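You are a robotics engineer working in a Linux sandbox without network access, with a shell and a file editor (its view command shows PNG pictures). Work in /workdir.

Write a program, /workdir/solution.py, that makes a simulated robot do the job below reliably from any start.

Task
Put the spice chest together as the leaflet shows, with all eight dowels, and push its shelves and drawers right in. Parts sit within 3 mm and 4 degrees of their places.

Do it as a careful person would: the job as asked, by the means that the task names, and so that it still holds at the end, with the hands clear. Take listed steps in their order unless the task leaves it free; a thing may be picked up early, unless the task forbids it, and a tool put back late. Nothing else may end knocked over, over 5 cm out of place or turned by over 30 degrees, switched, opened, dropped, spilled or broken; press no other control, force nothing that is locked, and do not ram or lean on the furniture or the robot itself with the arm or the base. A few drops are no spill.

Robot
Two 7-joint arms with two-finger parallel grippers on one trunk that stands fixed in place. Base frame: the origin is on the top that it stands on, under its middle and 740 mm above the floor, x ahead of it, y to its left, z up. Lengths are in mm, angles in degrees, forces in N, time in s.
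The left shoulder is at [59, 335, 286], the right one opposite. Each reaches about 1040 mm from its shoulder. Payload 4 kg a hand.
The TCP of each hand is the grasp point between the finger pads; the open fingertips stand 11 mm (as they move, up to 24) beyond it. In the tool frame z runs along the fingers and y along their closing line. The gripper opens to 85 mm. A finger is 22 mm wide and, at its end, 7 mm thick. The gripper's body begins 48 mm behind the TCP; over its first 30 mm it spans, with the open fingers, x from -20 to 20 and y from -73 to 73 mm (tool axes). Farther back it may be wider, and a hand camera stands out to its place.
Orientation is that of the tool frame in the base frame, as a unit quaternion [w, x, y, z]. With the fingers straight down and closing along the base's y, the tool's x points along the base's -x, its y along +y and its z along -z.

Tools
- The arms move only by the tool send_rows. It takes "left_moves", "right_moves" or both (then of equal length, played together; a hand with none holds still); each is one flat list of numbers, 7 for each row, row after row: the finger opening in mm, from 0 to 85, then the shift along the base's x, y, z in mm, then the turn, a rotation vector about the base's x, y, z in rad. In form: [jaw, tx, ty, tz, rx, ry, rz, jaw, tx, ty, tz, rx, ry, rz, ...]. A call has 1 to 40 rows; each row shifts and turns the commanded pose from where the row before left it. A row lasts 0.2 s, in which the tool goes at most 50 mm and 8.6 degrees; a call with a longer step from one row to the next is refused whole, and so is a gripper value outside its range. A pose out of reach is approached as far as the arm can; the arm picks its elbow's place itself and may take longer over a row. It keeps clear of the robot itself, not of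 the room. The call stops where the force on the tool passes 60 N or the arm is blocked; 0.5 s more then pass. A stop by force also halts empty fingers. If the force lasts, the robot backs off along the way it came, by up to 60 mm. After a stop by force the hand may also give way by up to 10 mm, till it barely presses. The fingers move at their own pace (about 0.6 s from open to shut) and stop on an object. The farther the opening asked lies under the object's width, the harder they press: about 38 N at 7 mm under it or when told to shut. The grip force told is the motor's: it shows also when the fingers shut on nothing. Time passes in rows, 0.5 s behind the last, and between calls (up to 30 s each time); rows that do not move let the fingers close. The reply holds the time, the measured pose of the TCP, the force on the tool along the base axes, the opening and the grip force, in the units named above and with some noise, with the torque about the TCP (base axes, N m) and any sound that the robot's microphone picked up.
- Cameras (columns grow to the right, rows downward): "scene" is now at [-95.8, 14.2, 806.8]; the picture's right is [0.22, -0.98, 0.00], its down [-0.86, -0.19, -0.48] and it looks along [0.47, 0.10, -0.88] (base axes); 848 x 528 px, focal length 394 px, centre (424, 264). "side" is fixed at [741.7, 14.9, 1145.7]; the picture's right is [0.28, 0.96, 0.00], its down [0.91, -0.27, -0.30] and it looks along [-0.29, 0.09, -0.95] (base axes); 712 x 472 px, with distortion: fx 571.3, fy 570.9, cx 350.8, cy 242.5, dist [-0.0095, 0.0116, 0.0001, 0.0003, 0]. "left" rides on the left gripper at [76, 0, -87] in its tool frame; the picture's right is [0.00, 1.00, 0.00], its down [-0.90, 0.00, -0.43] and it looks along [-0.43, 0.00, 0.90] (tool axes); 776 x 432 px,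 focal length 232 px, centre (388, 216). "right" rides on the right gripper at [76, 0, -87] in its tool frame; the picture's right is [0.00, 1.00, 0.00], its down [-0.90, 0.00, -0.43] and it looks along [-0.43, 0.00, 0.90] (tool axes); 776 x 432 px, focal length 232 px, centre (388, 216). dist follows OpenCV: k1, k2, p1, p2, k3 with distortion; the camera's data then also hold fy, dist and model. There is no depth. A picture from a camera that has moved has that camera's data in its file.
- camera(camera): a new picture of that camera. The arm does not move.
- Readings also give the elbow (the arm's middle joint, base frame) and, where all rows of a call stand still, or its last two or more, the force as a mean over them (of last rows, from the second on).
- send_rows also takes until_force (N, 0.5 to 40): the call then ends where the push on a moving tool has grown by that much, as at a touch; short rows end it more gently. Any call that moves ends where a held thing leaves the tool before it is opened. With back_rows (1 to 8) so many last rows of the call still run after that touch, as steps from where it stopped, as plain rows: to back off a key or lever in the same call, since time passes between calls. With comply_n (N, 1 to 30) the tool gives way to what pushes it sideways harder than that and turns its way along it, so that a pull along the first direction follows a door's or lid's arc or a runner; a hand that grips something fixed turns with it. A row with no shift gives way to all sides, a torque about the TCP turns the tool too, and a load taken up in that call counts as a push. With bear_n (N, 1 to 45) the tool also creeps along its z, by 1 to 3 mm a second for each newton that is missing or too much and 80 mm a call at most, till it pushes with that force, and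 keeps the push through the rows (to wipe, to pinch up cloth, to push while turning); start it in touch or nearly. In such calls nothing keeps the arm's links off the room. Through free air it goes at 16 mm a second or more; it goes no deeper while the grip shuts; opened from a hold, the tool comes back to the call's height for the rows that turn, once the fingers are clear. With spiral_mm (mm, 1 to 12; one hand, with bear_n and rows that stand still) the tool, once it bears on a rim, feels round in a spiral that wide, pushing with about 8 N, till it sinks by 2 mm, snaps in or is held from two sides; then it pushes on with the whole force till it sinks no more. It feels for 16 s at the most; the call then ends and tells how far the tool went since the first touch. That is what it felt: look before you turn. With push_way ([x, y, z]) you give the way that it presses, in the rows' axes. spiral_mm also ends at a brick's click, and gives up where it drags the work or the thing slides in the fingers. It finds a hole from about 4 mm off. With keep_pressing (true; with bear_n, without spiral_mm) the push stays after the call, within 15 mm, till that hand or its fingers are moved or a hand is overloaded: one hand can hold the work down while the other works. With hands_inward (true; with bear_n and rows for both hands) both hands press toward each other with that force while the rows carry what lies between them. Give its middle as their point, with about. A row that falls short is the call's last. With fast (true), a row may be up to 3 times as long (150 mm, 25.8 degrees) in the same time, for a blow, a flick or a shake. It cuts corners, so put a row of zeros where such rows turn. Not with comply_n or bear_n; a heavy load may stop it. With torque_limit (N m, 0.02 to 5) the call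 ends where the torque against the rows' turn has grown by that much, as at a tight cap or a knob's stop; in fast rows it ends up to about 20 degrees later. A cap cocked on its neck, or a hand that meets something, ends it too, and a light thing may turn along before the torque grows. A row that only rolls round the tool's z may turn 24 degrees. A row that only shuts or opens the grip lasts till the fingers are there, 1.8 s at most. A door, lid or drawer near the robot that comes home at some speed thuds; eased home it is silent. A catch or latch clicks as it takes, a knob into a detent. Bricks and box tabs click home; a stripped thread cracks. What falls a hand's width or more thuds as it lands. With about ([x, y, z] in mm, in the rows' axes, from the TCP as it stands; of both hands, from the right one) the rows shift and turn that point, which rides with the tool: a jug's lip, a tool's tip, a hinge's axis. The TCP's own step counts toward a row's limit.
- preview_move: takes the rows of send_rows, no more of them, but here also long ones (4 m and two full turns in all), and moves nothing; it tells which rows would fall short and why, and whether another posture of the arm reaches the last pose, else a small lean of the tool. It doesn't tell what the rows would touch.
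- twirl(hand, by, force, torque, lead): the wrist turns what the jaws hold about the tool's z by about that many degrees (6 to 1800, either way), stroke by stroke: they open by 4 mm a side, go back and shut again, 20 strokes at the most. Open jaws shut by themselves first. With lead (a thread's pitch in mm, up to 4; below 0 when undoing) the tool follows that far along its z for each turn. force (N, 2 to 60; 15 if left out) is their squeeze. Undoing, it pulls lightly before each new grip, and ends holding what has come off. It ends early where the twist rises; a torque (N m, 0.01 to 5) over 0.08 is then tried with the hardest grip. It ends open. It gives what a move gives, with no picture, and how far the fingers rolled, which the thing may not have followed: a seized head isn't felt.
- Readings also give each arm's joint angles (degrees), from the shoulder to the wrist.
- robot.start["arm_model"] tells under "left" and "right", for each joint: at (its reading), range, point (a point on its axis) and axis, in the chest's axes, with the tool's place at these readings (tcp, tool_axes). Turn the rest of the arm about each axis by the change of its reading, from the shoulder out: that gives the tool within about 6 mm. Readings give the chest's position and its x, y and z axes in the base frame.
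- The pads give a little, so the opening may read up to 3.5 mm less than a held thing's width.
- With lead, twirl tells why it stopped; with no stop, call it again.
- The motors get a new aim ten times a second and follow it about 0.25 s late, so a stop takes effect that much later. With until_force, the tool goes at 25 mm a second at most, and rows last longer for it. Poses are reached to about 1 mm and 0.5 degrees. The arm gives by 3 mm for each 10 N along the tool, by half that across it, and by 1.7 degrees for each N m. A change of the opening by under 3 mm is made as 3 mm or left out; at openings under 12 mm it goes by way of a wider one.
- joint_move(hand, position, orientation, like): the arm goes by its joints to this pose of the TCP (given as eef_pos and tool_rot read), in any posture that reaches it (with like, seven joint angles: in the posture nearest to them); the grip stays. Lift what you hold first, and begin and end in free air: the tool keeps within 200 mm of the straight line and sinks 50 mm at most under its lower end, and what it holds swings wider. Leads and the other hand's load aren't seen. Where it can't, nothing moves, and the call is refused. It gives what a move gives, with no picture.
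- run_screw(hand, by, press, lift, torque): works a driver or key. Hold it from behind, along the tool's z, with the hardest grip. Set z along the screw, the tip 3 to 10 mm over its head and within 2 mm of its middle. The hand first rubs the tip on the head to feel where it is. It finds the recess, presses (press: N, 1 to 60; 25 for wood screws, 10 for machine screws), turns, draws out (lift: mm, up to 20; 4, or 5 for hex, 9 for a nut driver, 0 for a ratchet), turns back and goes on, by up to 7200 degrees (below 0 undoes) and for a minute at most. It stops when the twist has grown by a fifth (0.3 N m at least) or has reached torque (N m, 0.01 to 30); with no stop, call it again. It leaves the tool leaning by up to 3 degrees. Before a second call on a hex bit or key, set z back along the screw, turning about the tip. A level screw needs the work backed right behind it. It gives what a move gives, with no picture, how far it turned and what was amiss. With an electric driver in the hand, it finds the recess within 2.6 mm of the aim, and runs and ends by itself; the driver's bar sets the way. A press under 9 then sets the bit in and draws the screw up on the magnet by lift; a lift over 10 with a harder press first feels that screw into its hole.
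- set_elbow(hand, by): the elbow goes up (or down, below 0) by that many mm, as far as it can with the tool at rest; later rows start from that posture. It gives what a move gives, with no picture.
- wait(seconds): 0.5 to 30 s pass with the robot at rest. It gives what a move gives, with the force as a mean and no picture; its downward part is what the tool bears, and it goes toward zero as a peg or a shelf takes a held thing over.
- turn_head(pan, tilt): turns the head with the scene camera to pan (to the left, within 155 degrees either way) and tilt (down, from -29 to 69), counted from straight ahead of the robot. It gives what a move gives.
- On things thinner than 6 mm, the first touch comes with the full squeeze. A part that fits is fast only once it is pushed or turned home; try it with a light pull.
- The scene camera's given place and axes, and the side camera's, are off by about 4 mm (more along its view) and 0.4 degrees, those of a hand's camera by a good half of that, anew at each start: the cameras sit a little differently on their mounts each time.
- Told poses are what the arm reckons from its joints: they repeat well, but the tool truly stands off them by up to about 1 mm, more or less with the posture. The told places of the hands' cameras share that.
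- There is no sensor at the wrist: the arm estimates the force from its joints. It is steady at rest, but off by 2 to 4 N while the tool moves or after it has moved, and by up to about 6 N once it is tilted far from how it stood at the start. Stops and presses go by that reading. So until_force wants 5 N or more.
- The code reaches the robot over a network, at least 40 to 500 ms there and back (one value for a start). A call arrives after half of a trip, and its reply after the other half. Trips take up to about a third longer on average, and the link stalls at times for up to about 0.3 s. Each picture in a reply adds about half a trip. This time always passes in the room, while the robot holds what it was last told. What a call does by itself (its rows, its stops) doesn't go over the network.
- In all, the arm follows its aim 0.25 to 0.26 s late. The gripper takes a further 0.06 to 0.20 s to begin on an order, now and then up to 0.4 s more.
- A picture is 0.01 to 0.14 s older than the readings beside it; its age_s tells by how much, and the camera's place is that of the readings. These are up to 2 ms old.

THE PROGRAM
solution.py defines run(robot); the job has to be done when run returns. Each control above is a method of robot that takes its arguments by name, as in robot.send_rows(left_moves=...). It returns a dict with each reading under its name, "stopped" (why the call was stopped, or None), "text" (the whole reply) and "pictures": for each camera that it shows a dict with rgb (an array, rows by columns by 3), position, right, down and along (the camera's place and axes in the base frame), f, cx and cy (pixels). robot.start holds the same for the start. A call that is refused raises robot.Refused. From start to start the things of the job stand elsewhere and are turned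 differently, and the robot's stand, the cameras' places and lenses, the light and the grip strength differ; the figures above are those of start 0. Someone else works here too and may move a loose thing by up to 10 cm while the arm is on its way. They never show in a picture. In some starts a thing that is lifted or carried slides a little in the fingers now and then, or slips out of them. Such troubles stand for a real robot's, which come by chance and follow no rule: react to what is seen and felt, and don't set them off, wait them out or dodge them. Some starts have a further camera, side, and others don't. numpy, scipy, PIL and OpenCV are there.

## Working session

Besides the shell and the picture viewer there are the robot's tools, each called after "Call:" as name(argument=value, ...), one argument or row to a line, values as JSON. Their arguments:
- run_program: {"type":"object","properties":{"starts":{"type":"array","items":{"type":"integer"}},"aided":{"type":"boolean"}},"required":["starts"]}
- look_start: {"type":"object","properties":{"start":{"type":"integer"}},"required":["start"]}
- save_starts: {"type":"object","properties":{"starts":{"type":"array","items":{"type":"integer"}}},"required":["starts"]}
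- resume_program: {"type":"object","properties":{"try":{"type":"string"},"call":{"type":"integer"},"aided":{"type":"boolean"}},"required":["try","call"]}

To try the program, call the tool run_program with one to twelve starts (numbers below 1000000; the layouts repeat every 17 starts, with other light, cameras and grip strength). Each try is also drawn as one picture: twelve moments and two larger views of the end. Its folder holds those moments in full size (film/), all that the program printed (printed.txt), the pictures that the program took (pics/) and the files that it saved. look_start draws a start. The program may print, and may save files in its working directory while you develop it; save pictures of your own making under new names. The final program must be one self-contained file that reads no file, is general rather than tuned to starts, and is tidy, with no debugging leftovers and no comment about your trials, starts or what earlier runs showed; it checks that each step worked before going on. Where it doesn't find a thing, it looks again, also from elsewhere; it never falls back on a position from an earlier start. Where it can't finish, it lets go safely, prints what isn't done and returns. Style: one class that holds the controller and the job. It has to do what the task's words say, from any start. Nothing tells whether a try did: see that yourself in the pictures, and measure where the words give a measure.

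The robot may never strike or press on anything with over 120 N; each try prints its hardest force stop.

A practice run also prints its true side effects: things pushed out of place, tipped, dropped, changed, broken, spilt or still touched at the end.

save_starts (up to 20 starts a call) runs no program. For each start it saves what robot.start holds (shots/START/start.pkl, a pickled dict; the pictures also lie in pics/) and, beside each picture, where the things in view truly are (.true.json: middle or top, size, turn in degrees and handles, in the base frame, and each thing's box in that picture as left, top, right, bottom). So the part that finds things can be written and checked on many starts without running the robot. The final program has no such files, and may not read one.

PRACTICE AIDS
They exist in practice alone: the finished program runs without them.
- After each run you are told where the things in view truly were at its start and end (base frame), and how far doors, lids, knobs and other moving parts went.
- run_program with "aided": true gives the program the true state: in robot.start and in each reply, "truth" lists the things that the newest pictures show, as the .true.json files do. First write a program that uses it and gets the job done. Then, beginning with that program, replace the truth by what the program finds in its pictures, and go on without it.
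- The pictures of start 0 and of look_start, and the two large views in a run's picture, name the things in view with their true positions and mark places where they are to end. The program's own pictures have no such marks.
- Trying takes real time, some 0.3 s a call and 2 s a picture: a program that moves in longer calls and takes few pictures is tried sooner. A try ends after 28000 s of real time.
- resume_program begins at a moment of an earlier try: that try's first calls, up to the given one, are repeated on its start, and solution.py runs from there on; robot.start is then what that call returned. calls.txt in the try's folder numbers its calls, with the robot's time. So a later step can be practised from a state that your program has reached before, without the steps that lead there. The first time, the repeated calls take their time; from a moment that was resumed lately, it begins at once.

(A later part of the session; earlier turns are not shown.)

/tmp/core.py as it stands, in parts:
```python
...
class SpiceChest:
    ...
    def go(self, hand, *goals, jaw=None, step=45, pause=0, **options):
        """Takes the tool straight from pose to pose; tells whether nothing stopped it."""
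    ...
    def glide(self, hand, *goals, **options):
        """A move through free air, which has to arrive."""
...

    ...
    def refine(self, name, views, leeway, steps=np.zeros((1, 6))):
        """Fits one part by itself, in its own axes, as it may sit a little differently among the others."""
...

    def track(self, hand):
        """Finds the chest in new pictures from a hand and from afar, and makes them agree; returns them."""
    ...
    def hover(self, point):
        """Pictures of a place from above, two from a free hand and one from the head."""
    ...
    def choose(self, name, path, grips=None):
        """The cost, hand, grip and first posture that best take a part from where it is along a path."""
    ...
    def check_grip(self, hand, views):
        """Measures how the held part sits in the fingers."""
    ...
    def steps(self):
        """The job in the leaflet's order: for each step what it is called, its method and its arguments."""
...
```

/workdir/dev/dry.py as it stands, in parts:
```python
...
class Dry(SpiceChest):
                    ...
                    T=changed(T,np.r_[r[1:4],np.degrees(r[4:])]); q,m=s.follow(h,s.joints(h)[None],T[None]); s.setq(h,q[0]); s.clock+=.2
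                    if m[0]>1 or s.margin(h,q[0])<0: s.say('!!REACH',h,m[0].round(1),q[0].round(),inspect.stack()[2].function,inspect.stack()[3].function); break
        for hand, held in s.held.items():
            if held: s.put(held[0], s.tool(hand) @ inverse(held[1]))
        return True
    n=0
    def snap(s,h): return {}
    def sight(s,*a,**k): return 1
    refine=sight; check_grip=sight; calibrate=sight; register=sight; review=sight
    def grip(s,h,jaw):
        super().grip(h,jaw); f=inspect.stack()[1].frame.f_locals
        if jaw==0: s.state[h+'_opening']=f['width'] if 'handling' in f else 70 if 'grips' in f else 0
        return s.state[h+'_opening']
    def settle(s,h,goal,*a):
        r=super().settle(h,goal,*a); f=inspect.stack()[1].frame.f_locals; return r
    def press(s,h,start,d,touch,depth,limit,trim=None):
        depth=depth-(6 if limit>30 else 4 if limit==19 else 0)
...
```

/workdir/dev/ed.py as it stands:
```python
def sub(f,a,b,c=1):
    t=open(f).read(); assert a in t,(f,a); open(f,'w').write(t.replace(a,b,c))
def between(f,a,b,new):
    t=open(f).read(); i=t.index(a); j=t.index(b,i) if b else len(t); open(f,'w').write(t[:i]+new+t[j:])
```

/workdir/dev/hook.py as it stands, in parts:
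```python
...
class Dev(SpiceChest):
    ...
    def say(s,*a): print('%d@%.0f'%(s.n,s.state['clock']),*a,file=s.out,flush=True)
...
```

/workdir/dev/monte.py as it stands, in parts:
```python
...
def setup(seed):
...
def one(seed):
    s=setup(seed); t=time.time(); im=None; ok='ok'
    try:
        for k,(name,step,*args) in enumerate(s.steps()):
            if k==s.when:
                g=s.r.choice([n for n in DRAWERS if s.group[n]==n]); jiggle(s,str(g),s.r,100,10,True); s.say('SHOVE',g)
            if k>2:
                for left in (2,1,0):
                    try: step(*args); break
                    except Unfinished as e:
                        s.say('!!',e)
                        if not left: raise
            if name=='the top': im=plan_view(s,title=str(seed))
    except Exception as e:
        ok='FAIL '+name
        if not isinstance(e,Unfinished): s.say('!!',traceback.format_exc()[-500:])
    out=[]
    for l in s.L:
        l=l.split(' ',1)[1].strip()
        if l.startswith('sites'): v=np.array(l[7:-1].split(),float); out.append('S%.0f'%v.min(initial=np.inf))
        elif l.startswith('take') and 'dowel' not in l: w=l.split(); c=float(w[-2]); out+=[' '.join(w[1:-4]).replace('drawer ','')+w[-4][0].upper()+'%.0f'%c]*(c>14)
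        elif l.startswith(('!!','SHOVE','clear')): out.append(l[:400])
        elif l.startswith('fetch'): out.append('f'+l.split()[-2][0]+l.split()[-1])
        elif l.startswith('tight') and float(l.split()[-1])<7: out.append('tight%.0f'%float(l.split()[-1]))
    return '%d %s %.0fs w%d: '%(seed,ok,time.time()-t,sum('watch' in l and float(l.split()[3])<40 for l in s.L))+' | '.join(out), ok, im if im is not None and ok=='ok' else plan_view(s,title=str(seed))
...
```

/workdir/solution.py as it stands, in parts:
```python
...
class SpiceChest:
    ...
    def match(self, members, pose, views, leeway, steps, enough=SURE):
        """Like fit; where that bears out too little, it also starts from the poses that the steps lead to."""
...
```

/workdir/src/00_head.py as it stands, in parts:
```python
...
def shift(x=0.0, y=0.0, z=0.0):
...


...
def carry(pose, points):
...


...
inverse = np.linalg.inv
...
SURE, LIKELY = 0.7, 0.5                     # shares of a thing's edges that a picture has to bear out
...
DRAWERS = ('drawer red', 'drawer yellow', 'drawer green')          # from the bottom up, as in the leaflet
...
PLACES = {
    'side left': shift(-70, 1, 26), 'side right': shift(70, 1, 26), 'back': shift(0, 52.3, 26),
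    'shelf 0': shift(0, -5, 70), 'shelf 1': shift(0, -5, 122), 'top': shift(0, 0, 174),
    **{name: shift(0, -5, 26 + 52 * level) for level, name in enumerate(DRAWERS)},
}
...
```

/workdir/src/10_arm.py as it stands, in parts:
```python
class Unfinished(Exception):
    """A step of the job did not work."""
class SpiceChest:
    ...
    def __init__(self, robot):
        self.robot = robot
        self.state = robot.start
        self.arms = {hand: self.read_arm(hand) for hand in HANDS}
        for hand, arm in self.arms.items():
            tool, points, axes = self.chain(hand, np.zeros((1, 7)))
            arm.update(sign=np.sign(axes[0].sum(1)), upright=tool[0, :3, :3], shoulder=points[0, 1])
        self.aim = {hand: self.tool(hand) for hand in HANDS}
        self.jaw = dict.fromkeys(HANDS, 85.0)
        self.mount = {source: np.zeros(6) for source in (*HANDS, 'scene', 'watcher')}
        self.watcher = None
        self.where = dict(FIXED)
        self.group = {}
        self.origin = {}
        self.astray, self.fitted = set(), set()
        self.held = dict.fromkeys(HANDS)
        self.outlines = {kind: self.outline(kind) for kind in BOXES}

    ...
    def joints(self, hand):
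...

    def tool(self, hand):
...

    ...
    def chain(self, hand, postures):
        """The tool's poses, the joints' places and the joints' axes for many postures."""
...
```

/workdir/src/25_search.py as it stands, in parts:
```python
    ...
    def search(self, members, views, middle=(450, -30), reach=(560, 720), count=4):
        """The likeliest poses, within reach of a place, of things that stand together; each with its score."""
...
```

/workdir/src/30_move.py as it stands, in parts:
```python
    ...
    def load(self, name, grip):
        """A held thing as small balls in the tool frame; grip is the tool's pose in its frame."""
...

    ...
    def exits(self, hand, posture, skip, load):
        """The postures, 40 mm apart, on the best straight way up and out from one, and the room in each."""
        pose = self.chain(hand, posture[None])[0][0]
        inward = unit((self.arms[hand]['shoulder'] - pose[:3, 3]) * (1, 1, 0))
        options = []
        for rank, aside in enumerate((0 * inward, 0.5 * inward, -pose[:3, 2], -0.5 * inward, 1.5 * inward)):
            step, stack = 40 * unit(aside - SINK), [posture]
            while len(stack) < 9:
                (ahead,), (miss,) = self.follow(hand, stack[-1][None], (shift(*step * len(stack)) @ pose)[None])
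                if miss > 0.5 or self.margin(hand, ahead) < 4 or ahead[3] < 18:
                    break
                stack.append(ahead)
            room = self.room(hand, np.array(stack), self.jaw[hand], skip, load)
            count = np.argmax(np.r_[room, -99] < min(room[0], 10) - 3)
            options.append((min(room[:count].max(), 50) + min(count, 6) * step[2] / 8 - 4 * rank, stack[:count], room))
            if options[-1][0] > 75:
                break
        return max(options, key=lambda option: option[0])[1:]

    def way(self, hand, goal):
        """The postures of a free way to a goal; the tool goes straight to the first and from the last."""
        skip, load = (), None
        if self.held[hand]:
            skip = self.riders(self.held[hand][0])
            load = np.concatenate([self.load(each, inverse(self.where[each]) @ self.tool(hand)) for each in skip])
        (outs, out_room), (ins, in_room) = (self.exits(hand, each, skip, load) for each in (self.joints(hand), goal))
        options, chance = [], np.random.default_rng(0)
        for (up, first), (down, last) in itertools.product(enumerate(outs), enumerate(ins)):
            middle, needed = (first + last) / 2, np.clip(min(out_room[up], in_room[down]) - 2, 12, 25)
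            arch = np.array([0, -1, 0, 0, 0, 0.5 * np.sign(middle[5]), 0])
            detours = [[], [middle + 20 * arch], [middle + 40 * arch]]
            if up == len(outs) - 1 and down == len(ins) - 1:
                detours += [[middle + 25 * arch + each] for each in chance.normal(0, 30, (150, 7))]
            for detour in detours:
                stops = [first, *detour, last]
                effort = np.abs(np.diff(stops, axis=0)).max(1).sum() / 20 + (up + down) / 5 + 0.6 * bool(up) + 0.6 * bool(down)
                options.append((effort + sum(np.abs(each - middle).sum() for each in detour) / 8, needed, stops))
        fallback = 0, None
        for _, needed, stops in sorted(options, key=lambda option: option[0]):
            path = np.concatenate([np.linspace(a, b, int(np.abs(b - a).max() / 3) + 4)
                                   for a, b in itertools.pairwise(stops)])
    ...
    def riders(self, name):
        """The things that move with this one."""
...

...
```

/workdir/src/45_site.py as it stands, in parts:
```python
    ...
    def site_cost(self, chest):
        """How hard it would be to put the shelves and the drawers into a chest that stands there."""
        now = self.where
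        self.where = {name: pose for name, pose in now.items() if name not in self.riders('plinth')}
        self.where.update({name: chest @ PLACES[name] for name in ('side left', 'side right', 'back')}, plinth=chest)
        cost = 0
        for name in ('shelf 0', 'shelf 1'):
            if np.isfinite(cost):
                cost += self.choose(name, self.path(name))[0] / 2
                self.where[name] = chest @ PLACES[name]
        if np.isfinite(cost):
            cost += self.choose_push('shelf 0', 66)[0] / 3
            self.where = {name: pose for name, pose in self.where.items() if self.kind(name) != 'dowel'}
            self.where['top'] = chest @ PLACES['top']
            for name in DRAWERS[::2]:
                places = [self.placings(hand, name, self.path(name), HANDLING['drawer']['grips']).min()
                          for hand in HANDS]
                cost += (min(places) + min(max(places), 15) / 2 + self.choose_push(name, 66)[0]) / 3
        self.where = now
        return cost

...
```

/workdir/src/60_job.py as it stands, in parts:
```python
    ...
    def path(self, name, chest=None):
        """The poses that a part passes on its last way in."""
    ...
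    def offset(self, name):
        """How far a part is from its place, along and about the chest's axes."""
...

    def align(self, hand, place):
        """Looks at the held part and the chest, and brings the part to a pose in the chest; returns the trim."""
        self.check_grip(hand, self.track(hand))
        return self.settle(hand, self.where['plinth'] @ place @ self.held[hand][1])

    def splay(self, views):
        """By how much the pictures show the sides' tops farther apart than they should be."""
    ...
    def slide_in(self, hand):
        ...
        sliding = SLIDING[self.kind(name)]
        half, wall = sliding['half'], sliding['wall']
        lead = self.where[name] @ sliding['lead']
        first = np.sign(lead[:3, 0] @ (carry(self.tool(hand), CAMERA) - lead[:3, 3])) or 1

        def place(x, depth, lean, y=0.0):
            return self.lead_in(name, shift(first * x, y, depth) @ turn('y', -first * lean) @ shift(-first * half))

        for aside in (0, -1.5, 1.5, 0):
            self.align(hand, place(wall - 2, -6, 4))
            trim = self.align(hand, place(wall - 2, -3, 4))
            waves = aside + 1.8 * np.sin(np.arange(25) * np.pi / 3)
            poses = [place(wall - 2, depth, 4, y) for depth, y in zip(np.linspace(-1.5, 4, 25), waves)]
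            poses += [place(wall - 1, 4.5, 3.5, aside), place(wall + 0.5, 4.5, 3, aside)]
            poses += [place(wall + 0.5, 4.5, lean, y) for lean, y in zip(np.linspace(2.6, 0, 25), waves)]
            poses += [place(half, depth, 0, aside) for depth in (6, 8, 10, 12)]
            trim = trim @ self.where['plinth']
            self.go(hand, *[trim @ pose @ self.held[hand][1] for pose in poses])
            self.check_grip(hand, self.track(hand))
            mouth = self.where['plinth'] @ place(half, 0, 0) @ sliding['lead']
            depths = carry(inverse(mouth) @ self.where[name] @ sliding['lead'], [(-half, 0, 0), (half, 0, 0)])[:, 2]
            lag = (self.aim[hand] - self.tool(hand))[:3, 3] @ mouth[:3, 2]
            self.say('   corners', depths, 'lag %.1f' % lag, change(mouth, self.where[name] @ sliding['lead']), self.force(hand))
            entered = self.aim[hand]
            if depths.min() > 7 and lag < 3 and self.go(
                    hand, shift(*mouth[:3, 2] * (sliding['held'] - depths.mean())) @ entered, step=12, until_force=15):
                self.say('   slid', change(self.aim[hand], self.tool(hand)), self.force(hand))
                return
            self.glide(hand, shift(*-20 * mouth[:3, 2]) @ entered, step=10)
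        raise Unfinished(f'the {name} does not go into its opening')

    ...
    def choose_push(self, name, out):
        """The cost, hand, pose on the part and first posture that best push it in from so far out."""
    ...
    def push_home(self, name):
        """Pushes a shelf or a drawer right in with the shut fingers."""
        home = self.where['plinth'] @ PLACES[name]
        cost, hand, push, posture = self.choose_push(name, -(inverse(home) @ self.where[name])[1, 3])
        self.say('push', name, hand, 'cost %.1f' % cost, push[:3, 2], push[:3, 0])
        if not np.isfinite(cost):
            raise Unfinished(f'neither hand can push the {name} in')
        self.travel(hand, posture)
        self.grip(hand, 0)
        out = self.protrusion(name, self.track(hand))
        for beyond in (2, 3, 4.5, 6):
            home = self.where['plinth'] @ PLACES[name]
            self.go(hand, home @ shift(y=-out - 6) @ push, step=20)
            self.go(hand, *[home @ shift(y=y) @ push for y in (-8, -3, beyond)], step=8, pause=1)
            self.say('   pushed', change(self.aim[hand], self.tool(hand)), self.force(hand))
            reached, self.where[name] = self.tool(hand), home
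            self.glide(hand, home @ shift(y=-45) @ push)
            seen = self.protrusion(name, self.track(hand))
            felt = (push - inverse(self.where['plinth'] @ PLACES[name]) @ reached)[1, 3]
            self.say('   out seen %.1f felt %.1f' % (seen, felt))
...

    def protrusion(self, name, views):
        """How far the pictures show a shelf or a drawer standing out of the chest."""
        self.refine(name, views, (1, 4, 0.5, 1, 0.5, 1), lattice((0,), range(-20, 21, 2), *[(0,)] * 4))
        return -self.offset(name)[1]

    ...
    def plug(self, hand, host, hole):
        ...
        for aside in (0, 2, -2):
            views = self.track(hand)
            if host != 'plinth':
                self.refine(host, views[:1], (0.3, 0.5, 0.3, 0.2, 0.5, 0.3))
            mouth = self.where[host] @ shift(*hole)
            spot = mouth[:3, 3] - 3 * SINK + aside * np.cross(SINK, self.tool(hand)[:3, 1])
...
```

```bash
cd /workdir && python3 - <<'EOF'
import sys; sys.path.insert(0,'dev')
from ed import *
f='src/60_job.py'
sub(f,"        for aside in (0, -1.5, 1.5, 0):\n            self.align(hand, place","        for attempt, aside in enumerate((0, -1.5, 1.5, 0)):\n            self.align(hand, place")
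sub(f,"""            self.check_grip(hand, self.track(hand))
            mouth =""","""            views = self.track(hand)
            self.check_grip(hand, views)
            wedged = name not in DRAWERS and self.splay(views) > 1.3 + attempt / 2
            mouth =""")
sub(f,"self.say('   corners', depths, 'lag %.1f' % lag,","self.say('   corners', depths, 'lag %.1f splay %.1f' % (lag, self.splay(views)),")
sub(f,"if depths.min() > 7 and lag < 3 and self.go(","if depths.min() > 7 and lag < 3 and not wedged and self.go(")
sub(f,"""        out = self.protrusion(name, self.track(hand))
""","""        out, _ = self.protrusion(name, self.track(hand))
""")
sub(f,"""            seen = self.protrusion(name, self.track(hand))
""","""            seen, quality = self.protrusion(name, self.track(hand))
            if quality < SURE:
                seen, quality = self.protrusion(name, self.hover(carry(home, (0, -150, 0))))
            if quality < LIKELY:
                self.group[name] = name
                self.astray.add(name)
                raise Unfinished(f'the {name} is missing from its place')
""")
sub(f,'''standing out of the chest."""
        self.refine(name''','''standing out of the chest, and how well they bear it out."""
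        quality = self.refine(name''')
sub(f,"return -self.offset(name)[1]","return -self.offset(name)[1], quality")
EOF
sed -n '/def push_home/,/def set_down/p' src/60_job.py
```

```text
    def push_home(self, name):
        """Pushes a shelf or a drawer right in with the shut fingers."""
        home = self.where['plinth'] @ PLACES[name]
        cost, hand, push, posture = self.choose_push(name, -(inverse(home) @ self.where[name])[1, 3])
        self.say('push', name, hand, 'cost %.1f' % cost, push[:3, 2], push[:3, 0])
        if not np.isfinite(cost):
            raise Unfinished(f'neither hand can push the {name} in')
        self.travel(hand, posture)
        self.grip(hand, 0)
        out, _ = self.protrusion(name, self.track(hand))
        for beyond in (2, 3, 4.5, 6):
            home = self.where['plinth'] @ PLACES[name]
            self.go(hand, home @ shift(y=-out - 6) @ push, step=20)
            self.go(hand, *[home @ shift(y=y) @ push for y in (-8, -3, beyond)], step=8, pause=1)
            self.say('   pushed', change(self.aim[hand], self.tool(hand)), self.force(hand))
            reached, self.where[name] = self.tool(hand), home
            self.glide(hand, home @ shift(y=-45) @ push)
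            seen, quality = self.protrusion(name, self.track(hand))
            if quality < SURE:
                seen, quality = self.protrusion(name, self.hover(carry(home, (0, -150, 0))))
            if quality < LIKELY:
                self.group[name] = name
                self.astray.add(name)
                raise Unfinished(f'the {name} is missing from its place')
            felt = (push - inverse(self.where['plinth'] @ PLACES[name]) @ reached)[1, 3]
            self.say('   out seen %.1f felt %.1f' % (seen, felt))
            if felt < 1.5 and seen < SLIDING[self.kind(name)]['doubt']:
                return
            out = max(seen, felt)
        raise Unfinished(f'the {name} does not go right in')

    def protrusion(self, name, views):
        """How far the pictures show a shelf or a drawer standing out of the chest, and how well they bear it out."""
        quality = self.refine(name, views, (1, 4, 0.5, 1, 0.5, 1), lattice((0,), range(-20, 21, 2), *[(0,)] * 4))
        return -self.offset(name)[1], quality

    def set_down(self, hand, pins):
```

```bash
cd /workdir && python3 - <<'EOF'
import sys; sys.path.insert(0,'dev')
from ed import *
f='src/60_job.py'
between(f,"            self.glide(hand, home @ shift(y=-45) @ push)","            felt = ","""            for back in (45, 90):
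                self.glide(hand, home @ shift(y=-back) @ push)
                seen, quality = self.protrusion(name, self.track(hand))
                if quality >= 0.6:
                    break
            else:
                self.miss(name)
""")
sub(f,"self.choose_push(name, -(inverse(home) @ self.where[name])[1, 3])","self.choose_push(name, max(-self.offset(name)[1], 66))")
sub(f,"""        home = self.where['plinth'] @ PLACES[name]
        cost, hand, push""","""        cost, hand, push""")
sub(f,"""            self.group[name] = name
            self.astray.add(name)
            raise Unfinished(f'the {name} is missing from its place')
""","""            self.miss(name)
""")
sub(f,'''    def align(self''','''    def miss(self, name):
        """Ends a step because a part is not in the chest after all, so that it is looked for."""
        self.group[name] = name
        self.astray.add(name)
        raise Unfinished(f'the {name} is missing from its place')

    def align(self''')
EOF
(time timeout 560 python3 dev/monte.py 0 17) 2>&1 | cut -c1-230
```

```text
0 FAIL the back 27s w3: S16 | !! ere[name], views, (0.5, 0.3, 0.3, 0, 3, 0.7), LEANS)[0],
                  ~~~~~~~~~~^^^^^^^^^^^^^^^^^^^^^^^^^^^^^^^^^^^^^^^^^^^^^^^^^^^^^^^^^^^^^^^^^^^^^^^^^^^^^
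  File "/tmp/core.py", line 500, in match
    best = first = self.fit(members, pose, views, leeway)
                   ~~~~~~~~^^^^^^^^^^^^^^^^^^^^^^^^^^^^^^
  File "/tmp/core.py", line 515, in fit
    local, source = self.model(membe
1 FAIL the back 32s w3: S22 | !! ere[name], views, (0.5, 0.3, 0.3, 0, 3, 0.7), LEANS)[0],
                  ~~~~~~~~~~^^^^^^^^^^^^^^^^^^^^^^^^^^^^^^^^^^^^^^^^^^^^^^^^^^^^^^^^^^^^^^^^^^^^^^^^^^^^^
  File "/tmp/core.py", line 500, in match
    best = first = self.fit(members, pose, views, leeway)
                   ~~~~~~~~^^^^^^^^^^^^^^^^^^^^^^^^^^^^^^
  File "/tmp/core.py", line 515, in fit
    local, source = self.model(membe
2 FAIL the back 34s w3: S19 | !! ere[name], views, (0.5, 0.3, 0.3, 0, 3, 0.7), LEANS)[0],
                  ~~~~~~~~~~^^^^^^^^^^^^^^^^^^^^^^^^^^^^^^^^^^^^^^^^^^^^^^^^^^^^^^^^^^^^^^^^^^^^^^^^^^^^^
  File "/tmp/core.py", line 500, in match
    best = first = self.fit(members, pose, views, leeway)
                   ~~~~~~~~^^^^^^^^^^^^^^^^^^^^^^^^^^^^^^
  File "/tmp/core.py", line 515, in fit
    local, source = self.model(membe
3 FAIL the back 26s w3: S16 | !! ere[name], views, (0.5, 0.3, 0.3, 0, 3, 0.7), LEANS)[0],
                  ~~~~~~~~~~^^^^^^^^^^^^^^^^^^^^^^^^^^^^^^^^^^^^^^^^^^^^^^^^^^^^^^^^^^^^^^^^^^^^^^^^^^^^^
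  File "/tmp/core.py", line 500, in match
    best = first = self.fit(members, pose, views, leeway)
                   ~~~~~~~~^^^^^^^^^^^^^^^^^^^^^^^^^^^^^^
  File "/tmp/core.py", line 515, in fit
    local, source = self.model(membe
4 FAIL the back 28s w3: S15 | !! ere[name], views, (0.5, 0.3, 0.3, 0, 3, 0.7), LEANS)[0],
                  ~~~~~~~~~~^^^^^^^^^^^^^^^^^^^^^^^^^^^^^^^^^^^^^^^^^^^^^^^^^^^^^^^^^^^^^^^^^^^^^^^^^^^^^
  File "/tmp/core.py", line 500, in match
    best = first = self.fit(members, pose, views, leeway)
                   ~~~~~~~~^^^^^^^^^^^^^^^^^^^^^^^^^^^^^^
  File "/tmp/core.py", line 515, in fit
    local, source = self.model(membe
5 FAIL the back 33s w3: S20 | !! ere[name], views, (0.5, 0.3, 0.3, 0, 3, 0.7), LEANS)[0],
                  ~~~~~~~~~~^^^^^^^^^^^^^^^^^^^^^^^^^^^^^^^^^^^^^^^^^^^^^^^^^^^^^^^^^^^^^^^^^^^^^^^^^^^^^
  File "/tmp/core.py", line 500, in match
    best = first = self.fit(members, pose, views, leeway)
                   ~~~~~~~~^^^^^^^^^^^^^^^^^^^^^^^^^^^^^^
  File "/tmp/core.py", line 515, in fit
    local, source = self.model(membe
6 FAIL the back 28s w3: S14 | !! ere[name], views, (0.5, 0.3, 0.3, 0, 3, 0.7), LEANS)[0],
                  ~~~~~~~~~~^^^^^^^^^^^^^^^^^^^^^^^^^^^^^^^^^^^^^^^^^^^^^^^^^^^^^^^^^^^^^^^^^^^^^^^^^^^^^
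  File "/tmp/core.py", line 500, in match
    best = first = self.fit(members, pose, views, leeway)
                   ~~~~~~~~^^^^^^^^^^^^^^^^^^^^^^^^^^^^^^
  File "/tmp/core.py", line 515, in fit
    local, source = self.model(membe
7 FAIL the back 97s w3: S27 | S19 | S18 | S21 | clear drawer green 26.588236649431384 18.168338066115297 | S22 | !! ere[name], views, (0.5, 0.3, 0.3, 0, 3, 0.7), LEANS)[0],
                  ~~~~~~~~~~^^^^^^^^^^^^^^^^^^^^^^^^^^^^^^^^^^^^^^^^^^^^^^^^^^^^^^^^^^^^^^^^^^^^^^^^^^^^^
  File "/tmp/core.py", line 500, in match
    best = first = self.fit(members, pose, views, leeway)
                   ~~~~~~~~^^^^^^^^^^^^^^^^^^^^^^^^^^^^^^
  File "/tmp/core.py", line 515, in fit
    local, source = self.model(membe
8 FAIL the back 27s w3: S17 | !! ere[name], views, (0.5, 0.3, 0.3, 0, 3, 0.7), LEANS)[0],
                  ~~~~~~~~~~^^^^^^^^^^^^^^^^^^^^^^^^^^^^^^^^^^^^^^^^^^^^^^^^^^^^^^^^^^^^^^^^^^^^^^^^^^^^^
  File "/tmp/core.py", line 500, in match
    best = first = self.fit(members, pose, views, leeway)
                   ~~~~~~~~^^^^^^^^^^^^^^^^^^^^^^^^^^^^^^
  File "/tmp/core.py", line 515, in fit
    local, source = self.model(membe
9 FAIL the back 32s w3: S16 | !! ere[name], views, (0.5, 0.3, 0.3, 0, 3, 0.7), LEANS)[0],
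                  ~~~~~~~~~~^^^^^^^^^^^^^^^^^^^^^^^^^^^^^^^^^^^^^^^^^^^^^^^^^^^^^^^^^^^^^^^^^^^^^^^^^^^^^
  File "/tmp/core.py", line 500, in match
    best = first = self.fit(members, pose, views, leeway)
                   ~~~~~~~~^^^^^^^^^^^^^^^^^^^^^^^^^^^^^^
  File "/tmp/core.py", line 515, in fit
    local, source = self.model(membe
10 FAIL the back 33s w3: S19 | !! ere[name], views, (0.5, 0.3, 0.3, 0, 3, 0.7), LEANS)[0],
                  ~~~~~~~~~~^^^^^^^^^^^^^^^^^^^^^^^^^^^^^^^^^^^^^^^^^^^^^^^^^^^^^^^^^^^^^^^^^^^^^^^^^^^^^
  File "/tmp/core.py", line 500, in match
    best = first = self.fit(members, pose, views, leeway)
                   ~~~~~~~~^^^^^^^^^^^^^^^^^^^^^^^^^^^^^^
  File "/tmp/core.py", line 515, in fit
    local, source = self.model(membe
11 FAIL the back 37s w3: S23 | !! ere[name], views, (0.5, 0.3, 0.3, 0, 3, 0.7), LEANS)[0],
                  ~~~~~~~~~~^^^^^^^^^^^^^^^^^^^^^^^^^^^^^^^^^^^^^^^^^^^^^^^^^^^^^^^^^^^^^^^^^^^^^^^^^^^^^
  File "/tmp/core.py", line 500, in match
    best = first = self.fit(members, pose, views, leeway)
                   ~~~~~~~~^^^^^^^^^^^^^^^^^^^^^^^^^^^^^^
  File "/tmp/core.py", line 515, in fit
    local, source = self.model(membe
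12 FAIL the back 138s w3: S27 | S17 | S18 | S17 | clear drawer yellow 27.06690134052419 16.740468155171015 | S16 | !! ere[name], views, (0.5, 0.3, 0.3, 0, 3, 0.7), LEANS)[0],
                  ~~~~~~~~~~^^^^^^^^^^^^^^^^^^^^^^^^^^^^^^^^^^^^^^^^^^^^^^^^^^^^^^^^^^^^^^^^^^^^^^^^^^^^^
  File "/tmp/core.py", line 500, in match
    best = first = self.fit(members, pose, views, leeway)
                   ~~~~~~~~^^^^^^^^^^^^^^^^^^^^^^^^^^^^^^
  File "/tmp/core.py", line 515, in fit
    local, source = self.model(membe
13 FAIL the back 22s w3: S16 | !! ere[name], views, (0.5, 0.3, 0.3, 0, 3, 0.7), LEANS)[0],
                  ~~~~~~~~~~^^^^^^^^^^^^^^^^^^^^^^^^^^^^^^^^^^^^^^^^^^^^^^^^^^^^^^^^^^^^^^^^^^^^^^^^^^^^^
  File "/tmp/core.py", line 500, in match
    best = first = self.fit(members, pose, views, leeway)
                   ~~~~~~~~^^^^^^^^^^^^^^^^^^^^^^^^^^^^^^
  File "/tmp/core.py", line 515, in fit
    local, source = self.model(membe
14 FAIL the back 29s w3: S17 | !! ere[name], views, (0.5, 0.3, 0.3, 0, 3, 0.7), LEANS)[0],
                  ~~~~~~~~~~^^^^^^^^^^^^^^^^^^^^^^^^^^^^^^^^^^^^^^^^^^^^^^^^^^^^^^^^^^^^^^^^^^^^^^^^^^^^^
  File "/tmp/core.py", line 500, in match
    best = first = self.fit(members, pose, views, leeway)
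                   ~~~~~~~~^^^^^^^^^^^^^^^^^^^^^^^^^^^^^^
  File "/tmp/core.py", line 515, in fit
    local, source = self.model(membe
15 FAIL the back 28s w3: S15 | !! ere[name], views, (0.5, 0.3, 0.3, 0, 3, 0.7), LEANS)[0],
                  ~~~~~~~~~~^^^^^^^^^^^^^^^^^^^^^^^^^^^^^^^^^^^^^^^^^^^^^^^^^^^^^^^^^^^^^^^^^^^^^^^^^^^^^
  File "/tmp/core.py", line 500, in match
    best = first = self.fit(members, pose, views, leeway)
                   ~~~~~~~~^^^^^^^^^^^^^^^^^^^^^^^^^^^^^^
  File "/tmp/core.py", line 515, in fit
    local, source = self.model(membe
16 FAIL the back 27s w3: S15 | !! ere[name], views, (0.5, 0.3, 0.3, 0, 3, 0.7), LEANS)[0],
                  ~~~~~~~~~~^^^^^^^^^^^^^^^^^^^^^^^^^^^^^^^^^^^^^^^^^^^^^^^^^^^^^^^^^^^^^^^^^^^^^^^^^^^^^
  File "/tmp/core.py", line 500, in match
    best = first = self.fit(members, pose, views, leeway)
                   ~~~~~~~~^^^^^^^^^^^^^^^^^^^^^^^^^^^^^^
  File "/tmp/core.py", line 515, in fit
    local, source = self.model(membe

real	5m45.617s
user	11m6.236s
sys	0m3.180s
```

```bash
cd /workdir && sed -i 's/review=sight$/review=sight; splay=sight/' dev/dry.py && sed -i "s/out.append(l\[:400\])/out.append(l[-160:].replace('\\\\n',' '))/" dev/monte.py && (time timeout 560 python3 dev/monte.py 28,44,61,) 2>&1 | cut -c1-400
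```

```text
28 FAIL dowel 2 of the side left 256s w5: S30 | S30 | S30 | S17 | S22 | S30 | S30 | S30 | S30 | S17 | clear drawer yellow 30.085870093712057 17.030768841814655 | S17 | SHOVE drawer yellow | !! neither hand can take the dowel 6 to its place | !! neither hand can take the dowel 6 to its place | !! neither hand can take the dowel 6 to its place
44 FAIL the shelf 0 43s w3: S23 | !! the left arm finds no free way | !! the left arm finds no free way | !! the left arm finds no free way
61 FAIL dowel 1 of the side left 49s w5: SHOVE drawer yellow | S24 | shelf 0L15 | !! neither hand can take the dowel 7 to its place | !! neither hand can take the dowel 7 to its place | !! neither hand can take the dowel 7 to its place

real	4m17.605s
user	5m44.861s
sys	0m1.257s
```

View /tmp/m.png

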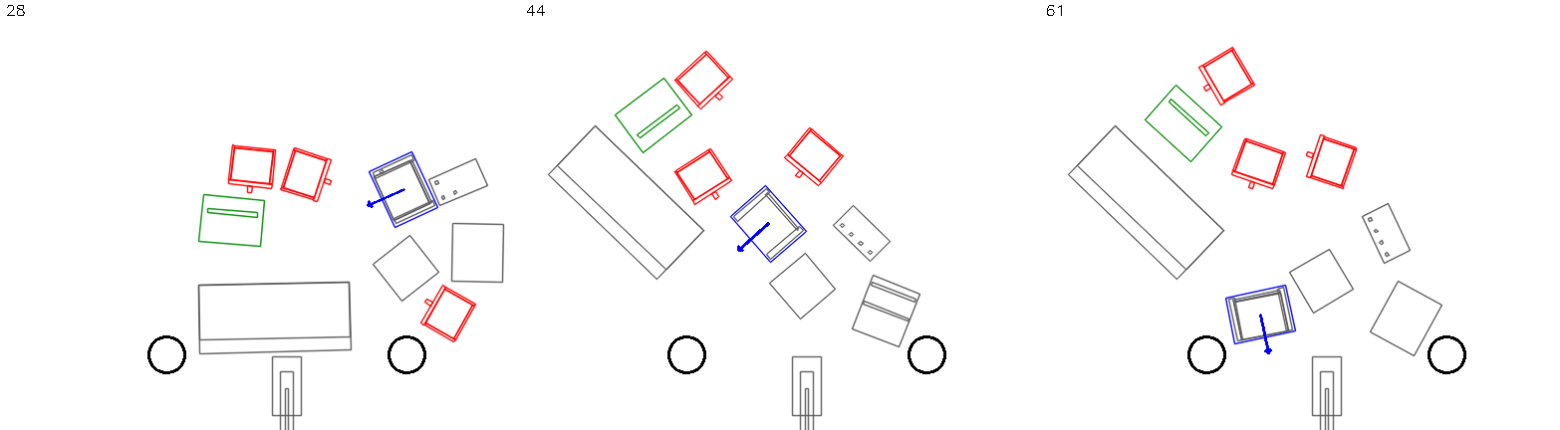

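```bash
cd /workdir && python3 - <<'EOF'
import sys; sys.path.insert(0,'dev')
from ed import *
f='src/45_site.py'
sub(f,"""            cost += self.choose_push('shelf 0', 66)[0] / 3
""","""            cost += self.choose_push('shelf 0', 66)[0] / 3
            standing = sorted((name for name in self.riders('block') if name != 'block'),
                              key=lambda name: np.linalg.norm((self.where[name] - chest)[:3, 3]))
            for name, x in zip(standing, (-70, 70)):
                cost += max(self.choose(name, [chest @ shift(x, 0, z) for z in (209, 164)])[0] - 12, 0) / 3
""")
sub(f,"put the shelves and the drawers into a chest","put the shelves, the last dowels and the drawers into a chest")
sub('src/30_move.py',"options, chance = [], np.random.default_rng(0)","options = []")
sub('src/30_move.py',"chance.normal","self.chance.normal")
sub('src/00_head.py',"        self.watcher = None\n","        self.watcher = None\n        self.chance = np.random.default_rng(0)\n")
EOF
cat > /tmp/t44.py <<'EOF'
import sys; sys.path.insert(0,'/workdir/dev')
from monte import *
s=setup(44)
ow=s.way
def way(h,g):
    try: return ow(h,g)
    except Unfinished:
        print('FAIL',h,s.held[h] and s.held[h][0],s.joints(h),g,s.tool(h)[:3,3],s.chain(h,g[None])[0][0][:3,2:].T,[f.function for f in inspect.stack()[1:5]])
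        skip=s.riders(s.held[h][0]) if s.held[h] else (); load=s.load(skip[0],inverse(s.where[skip[0]])@s.tool(h)) if skip else None
        for q in (s.joints(h),g): o,r=s.exits(h,q,skip,load); print(len(o),r)
        raise
s.way=way
for k,(name,step,*args) in enumerate(s.steps()):
    if k>2:
        for left in range(3,-1,-1):
            try: step(*args); break
            except Unfinished as e:
                if not left: sys.exit()
    if name=='the shelf 1': break
print('ok')
EOF
timeout 500 python3 /tmp/t44.py
```

```text
Traceback (most recent call last):
  File "<stdin>", line 14, in <module>
  File "/workdir/dev/ed.py", line 2, in sub
    t=open(f).read(); assert a in t,(f,a); open(f,'w').write(t.replace(a,b,c))
                             ^^^^^^
AssertionError: ('src/00_head.py', '        self.watcher = None\n')
Traceback (most recent call last):
  File "/tmp/t44.py", line 16, in <module>
    try: step(*args); break
         ~~~~^^^^^^^
  File "/tmp/core.py", line 1798, in peg
    hand = self.take_dowel(path)
  File "/tmp/core.py", line 1789, in take_dowel
    return self.take(max(standing, key=lambda name: outside(self.where[name][:3, 3])), path)
           ~~~~~~~~~^^^^^^^^^^^^^^^^^^^^^^^^^^^^^^^^^^^^^^^^^^^^^^^^^^^^^^^^^^^^^^^^^^^^^^^^
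  File "/tmp/core.py", line 1501, in take
    self.travel(hand, posture)
    ~~~~~~~~~~~^^^^^^^^^^^^^^^
  File "/tmp/core.py", line 893, in travel
    self.move(hand, goal)
    ~~~~~~~~~^^^^^^^^^^^^
  File "/tmp/core.py", line 881, in move
    stops = self.way(hand, goal)
  File "/tmp/t44.py", line 6, in way
    try: return ow(h,g)
                ~~^^^^^
  File "/tmp/core.py", line 780, in way
    detours += [[middle + 25 * arch + each] for each in self.chance.normal(0, 30, (150, 7))]
                                                        ^^^^^^^^^^^
AttributeError: 'Dry' object has no attribute 'chance'
```

```bash
cd /workdir && python3 - <<'EOF'
import sys; sys.path.insert(0,'dev')
from ed import *
sub('src/10_arm.py',"        self.watcher = None\n","        self.watcher = None\n        self.chance = np.random.default_rng(0)\n")
EOF
timeout 500 python3 /tmp/t44.py
```

```text
FAIL left shelf 0 [ 66.26  38.89  -0.2   84.72 -17.81  44.83  56.24] [-49.16  84.67   8.2  132.27 -63.8   80.33 -53.44] [ 234.9  -241.54  145.06] [[  0.39  -0.92  -0.  ]
 [308.45 241.08  74.  ]] ['move', 'travel', 'bring', 'mount_part']
9 [15.   49.93 50.42 60.   60.   60.   60.   60.   56.36]
2 [10.76 26.97]
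FAIL left shelf 0 [ 66.26  38.89  -0.2   84.72 -17.81  44.83  56.24] [-49.16  84.67   8.2  132.27 -63.8   80.33 -53.44] [ 234.9  -241.54  145.06] [[  0.39  -0.92  -0.  ]
 [308.45 241.08  74.  ]] ['move', 'travel', 'bring', 'mount_part']
9 [15.   49.93 50.42 60.   60.   60.   60.   60.   56.36]
2 [10.76 26.97]
ok
```

```bash
cd /workdir && (time python3 dev/monte.py 28,61,0,1,2,3,4,5,6,7,8,9,10,11,12,13,14,15,16,) > /tmp/monte.txt 2>&1; cut -c1-200 /tmp/monte.txt
```

```text
Still running in the background as job /tmp/bash_jobs.1000/88720ff12807 (pid 2635).
```

```bash
cd /workdir && cat > dev/final.py <<'EOF'
"""Builds the final program from src (without the development lines) and lints it."""
import glob,re,ast,sys
src=''.join(open(f).read() for f in sorted(glob.glob('/workdir/src/*.py')))
out=''.join(l for l in src.splitlines(True) if not re.match(r'\s*self\.(say|mark|show)\(',l))
tree=ast.parse(out); assert not re.search(r'self\.(say|mark|show|n)\b',out)
for i,l in enumerate(out.splitlines(),1):
    if len(l)>120: print('long',len(l),l.strip()[:110])
for fn in ast.walk(tree):
    if isinstance(fn,ast.FunctionDef):
        st={n.id for n in ast.walk(fn) if isinstance(n,ast.Name) and isinstance(n.ctx,ast.Store)}|{a.arg for a in fn.args.args}
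        ld={n.id for n in ast.walk(fn) if isinstance(n,ast.Name) and isinstance(n.ctx,ast.Load)}
        for v in st-ld-{'_'}: print('unused',fn.name,v)
        if len(re.findall(r'\b'+fn.name+r'\b',out))<2 and fn.name!='__init__': print('never called',fn.name)
for n in tree.body:
    if isinstance(n,ast.Assign):
        for t in ast.walk(n.targets[0]):
            if isinstance(t,ast.Name) and len(re.findall(r'\b'+t.id+r'\b',out))<2: print('unused const',t.id)
open(sys.argv[1] if len(sys.argv)>1 else '/workdir/solution.py','w').write(out); print(len(out.splitlines()),'lines')
EOF
python3 dev/final.py /tmp/final.py; cat src/25_search.py
```

```text
long 127 hidden = {'siderack', 'shelfrack'} | (kinds - {'top'} if 'top' in kinds else {'shelf'} if 'plinth' in kinds el
long 128 for ends in ([(-200, 0, 300), (200, 0, 300)], [(-210, 0, 140), (-210, 0, 160)], [(210, 0, 140), (210, 0, 160)]
long 123 spot(rim - out * min(sizes.min() / 2, 10), rim + out * 9, (0.45, 0, 0) if kind == 'shelf' else (0, 0.5, 0))
long 127 effort = np.abs(np.diff(stops, axis=0)).max(1).sum() / 20 + (up + down) / 5 + 0.6 * bool(up) + 0.6 * bool(down
long 131 for roll, height, aside in ((90, 290, 0), (90, 180, 0), (180, 200, 70), (180, 200, -70), (270, 180, 0), (270, 
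long 124 picks = np.max([self.picks(hand, name, grips, self.where[name], gone)[0] for name in ('shelf 0', 'shelf 1')], 
long 123 routes = [[pose @ alike @ grip for pose in path] for grip in grips for alike in HANDLING[self.kind(name)]['ali
long 127 cost, postures = self.rate(hand, [[shift(z=z) @ touch(yaw) for z in (out + 25, 0)] for yaw in yaws], 0, [name]
long 128 self.refine(name, self.track(hand), (0.5, 0.5, 4, 0, 0.5, 0), lattice((0,), (0,), range(0, 41, 2), *[(0,)] * 3
long 122 self.press_down(name, PLACES[name], {'side': (0, -5, 148), 'back': (0, 0, 147), 'top': (0, 22, 54)}[kind])
unused refine count
unused approach self
unused check_grip grip
unused check_grip count
1885 lines

    def layer(self, views, z, corner, shape, grain):
        """What the pictures show of a level plane: its edges, by doubled angle, and its three tones."""
        xs, ys = np.meshgrid(*(corner[k] + grain * np.arange(2 * shape[k]) / 2 for k in (0, 1)), indexing='ij')
        points = np.dstack([xs, ys, np.full(xs.shape, z)])
        total, weights = np.zeros((*xs.shape, 5), np.float32), np.full(xs.shape, 0.05, np.float32)
        for view in views:
            pixels = self.project(view, points)
            rays = self.eye(view)[:3, 3] - points
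            steep = np.maximum(rays[..., 2], 0) / np.linalg.norm(rays, axis=2)
            weight = cv2.erode(self.sample(view['clear'], pixels, cv2.INTER_NEAREST), np.ones((5, 5), np.uint8))
            weight = weight * steep ** 4 * (self.eye(view)[:3, 2] @ -rays.transpose(0, 2, 1) > 20)
            tones = cv2.GaussianBlur(self.sample(view['tones'], pixels), (0, 0), 0.8)
            gx, gy = (cv2.Sobel(tones, cv2.CV_32F, k, 1 - k) / 4 for k in (0, 1))
            xx, yy, xy = (gx * gx).sum(2), (gy * gy).sum(2), (gx * gy).sum(2)
            edge = np.dstack([xx - yy, 2 * xy]) / (xx + yy + 0.02)[..., None]
            total += np.dstack([edge, tones - view['grey']]) * weight[..., None]
            weights += weight
        total /= weights[..., None]
        total[..., :2] = cv2.GaussianBlur(total[..., :2], (0, 0), 1.0)
        return total[::2, ::2]

    def pattern(self, members):
        """What marks things from above: level outlines, and spots whose tone differs from that beside them."""
        lines, spots = {}, {}

        def line(start, end):
            along = end - start
            points = np.linspace(start, end, int(np.linalg.norm(along) / 3) + 3)[1:-1]
            normal = np.full(len(points), np.degrees(np.arctan2(along[0], -along[1])))
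            lines.setdefault(2 * round(points[:, 2].mean() / 2), []).append(np.c_[points[:, :2], normal])

        def spot(inner, outer, tone):
            spots.setdefault((2 * round(inner[:, 2].mean() / 2), tone), []).append((inner[:, :2], outer[:, :2]))

        def around(points, radius):
            return (points[:, None] + radius * lattice((-1, 1), (-1, 1), (0,))).reshape(-1, 3)

        kinds = {self.kind(name) for name in members}
        hidden = {'siderack', 'shelfrack'} | (kinds - {'top'} if 'top' in kinds else {'shelf'} if 'plinth' in kinds else set())
        for name, place in members.items():
            kind = self.kind(name)
            box = np.reshape((-61, 61, -54, 54, 0, 42) if kind == 'drawer' else BOXES[kind][0], (3, 2))
            up = np.abs(place[2, :3]).argmax()
            i, j = (up + 1) % 3, (up + 2) % 3
            corners = np.full((5, 3), float(box[up, int(place[2, up] > 0)]))
            corners[:, i], corners[:, j] = box[i, [0, 1, 1, 0, 0]], box[j, [0, 0, 1, 1, 0]]
            corners = carry(place, corners)
            across = np.arange(-54, 55, 6)
            if kind in hidden:
                continue
            if kind == 'dowel' and up == 2:
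                head = corners[:4].mean(0, keepdims=True) - (0, 0, 5)
                spot(head, around(head, 11), (0.45, 0.25, 0))
                continue
            if kind == 'stand':
                ends = np.arange(-200, 201, 10)
                line(*carry(place, [(-200, 0, 3), (200, 0, 3)]))
                spot(carry(place, lattice(ends, (20,), (10,))), carry(place, lattice(ends, (-20,), (10,))), (0.4, 0, 0))
                continue
            if kind == 'leaflet':
                for ends in ([(-200, 0, 300), (200, 0, 300)], [(-210, 0, 140), (-210, 0, 160)], [(210, 0, 140), (210, 0, 160)]):
                    line(*carry(place, ends))
                continue
            for start, end in itertools.pairwise(corners):
                line(start, end)
            sizes = np.diff(box)[[i, j], 0]
            if kind == 'drawer':
                front, inside = (carry(place, lattice(across, ys, (42,))) for ys in ((-48,), (-10, 10, 30)))
                spot(front, inside, (0, HUES[name][0], 0))
                spot(front, inside, (0, 0, HUES[name][1]))
            elif kind == 'shelf' and up != 2 or kind == 'dowel' or (sizes.min() > 100 and 'side' not in kinds - {kind}):
                rim = np.concatenate([np.linspace(start, end, 9)[1:-1] for start, end in itertools.pairwise(corners)])
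                out = np.repeat(unit(corners[1:] + corners[:-1] - 2 * corners[:4].mean(0)), 7, 0)
                spot(rim - out * min(sizes.min() / 2, 10), rim + out * 9, (0.45, 0, 0) if kind == 'shelf' else (0, 0.5, 0))
            if kind == 'top':
                for y in (16, 28):
                    line(*carry(place, [(-54, y, 50), (54, y, 50)]))
            if kind in HOLES and up == 2 and not kinds & {'dowel', 'back'} and (kind == 'side' or len(members) == 1):
                holes = carry(place, HOLES[kind])
                beside = carry(place, np.r_[HOLES[kind] + (0, 11, 0), HOLES[kind] - (0, 11, 0)])
                spot(holes, beside, (-0.5 if kind == 'side' else -0.3, 0, 0))
        return ([(z, np.concatenate(each)) for z, each in lines.items()],
                [(z, *map(np.concatenate, zip(*each)), tone) for (z, tone), each in spots.items()])

    def search(self, members, views, middle=(450, -30), reach=(560, 720), count=4):
        """The likeliest poses, within reach of a place, of things that stand together; each with its score."""
        lines, spots = self.pattern(members)
        grain, margin = (8.0, 280) if 'stand' in members else (3.5, 115)
        shape = tuple(fft.next_fast_len(int(2 * (each + margin) / grain), True) for each in reach)
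        corner = np.array(middle) - grain * np.array(shape) / 2
        spectra = {z: fft.rfft2(self.layer(views, z, corner, shape, grain), axes=(0, 1))
                   for z in {term[0] for term in lines + spots}}

        def stencil(points, values, yaw):
            cells = -(points @ turn('z', yaw)[:2, :2].T) / grain
            image, low = np.zeros(shape, np.float32), np.floor(cells).astype(int)
            for step in lattice((0, 1), (0, 1)).astype(int):
                share = np.prod(1 - np.abs(cells - low - step), axis=1)
                np.add.at(image, tuple(((low + step) % shape).T), values * share / len(points))
            return fft.rfft2(image)

        best, yaws = np.full(shape, -1.0), np.zeros(shape)
        for yaw in range(0, 360, 5):
            terms = []
            for z, line in lines:
                doubled = np.radians(2 * (line[:, 2] + yaw))
                terms.append(1.5 * sum(spectra[z][..., k] * stencil(line[:, :2], wave(doubled), yaw)
                                       for k, wave in enumerate((np.cos, np.sin))))
            for z, inner, outer, tone in spots:
                terms.append(spectra[z][..., 2:] @ np.float32(np.divide(tone, np.dot(tone, tone)))
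                             * (stencil(inner, 1, yaw) - stencil(outer, 1, yaw)))
            score = np.mean([np.clip(fft.irfft2(term, shape), -0.5, 1) for term in terms], 0)
            yaws[score > best] = yaw
            best = np.maximum(best, score)
        places = corner + grain * np.dstack(np.meshgrid(*map(np.arange, shape), indexing='ij'))
        best[(np.abs(places - middle) > reach).any(2)] = -1
        found = []
        for _ in range(count):
            cell = np.unravel_index(best.argmax(), shape)
            found.append((shift(*places[cell]) @ turn('z', yaws[cell]), best[cell]))
            best[np.linalg.norm(places - places[cell], axis=2) < 25] = -1
        return found
```

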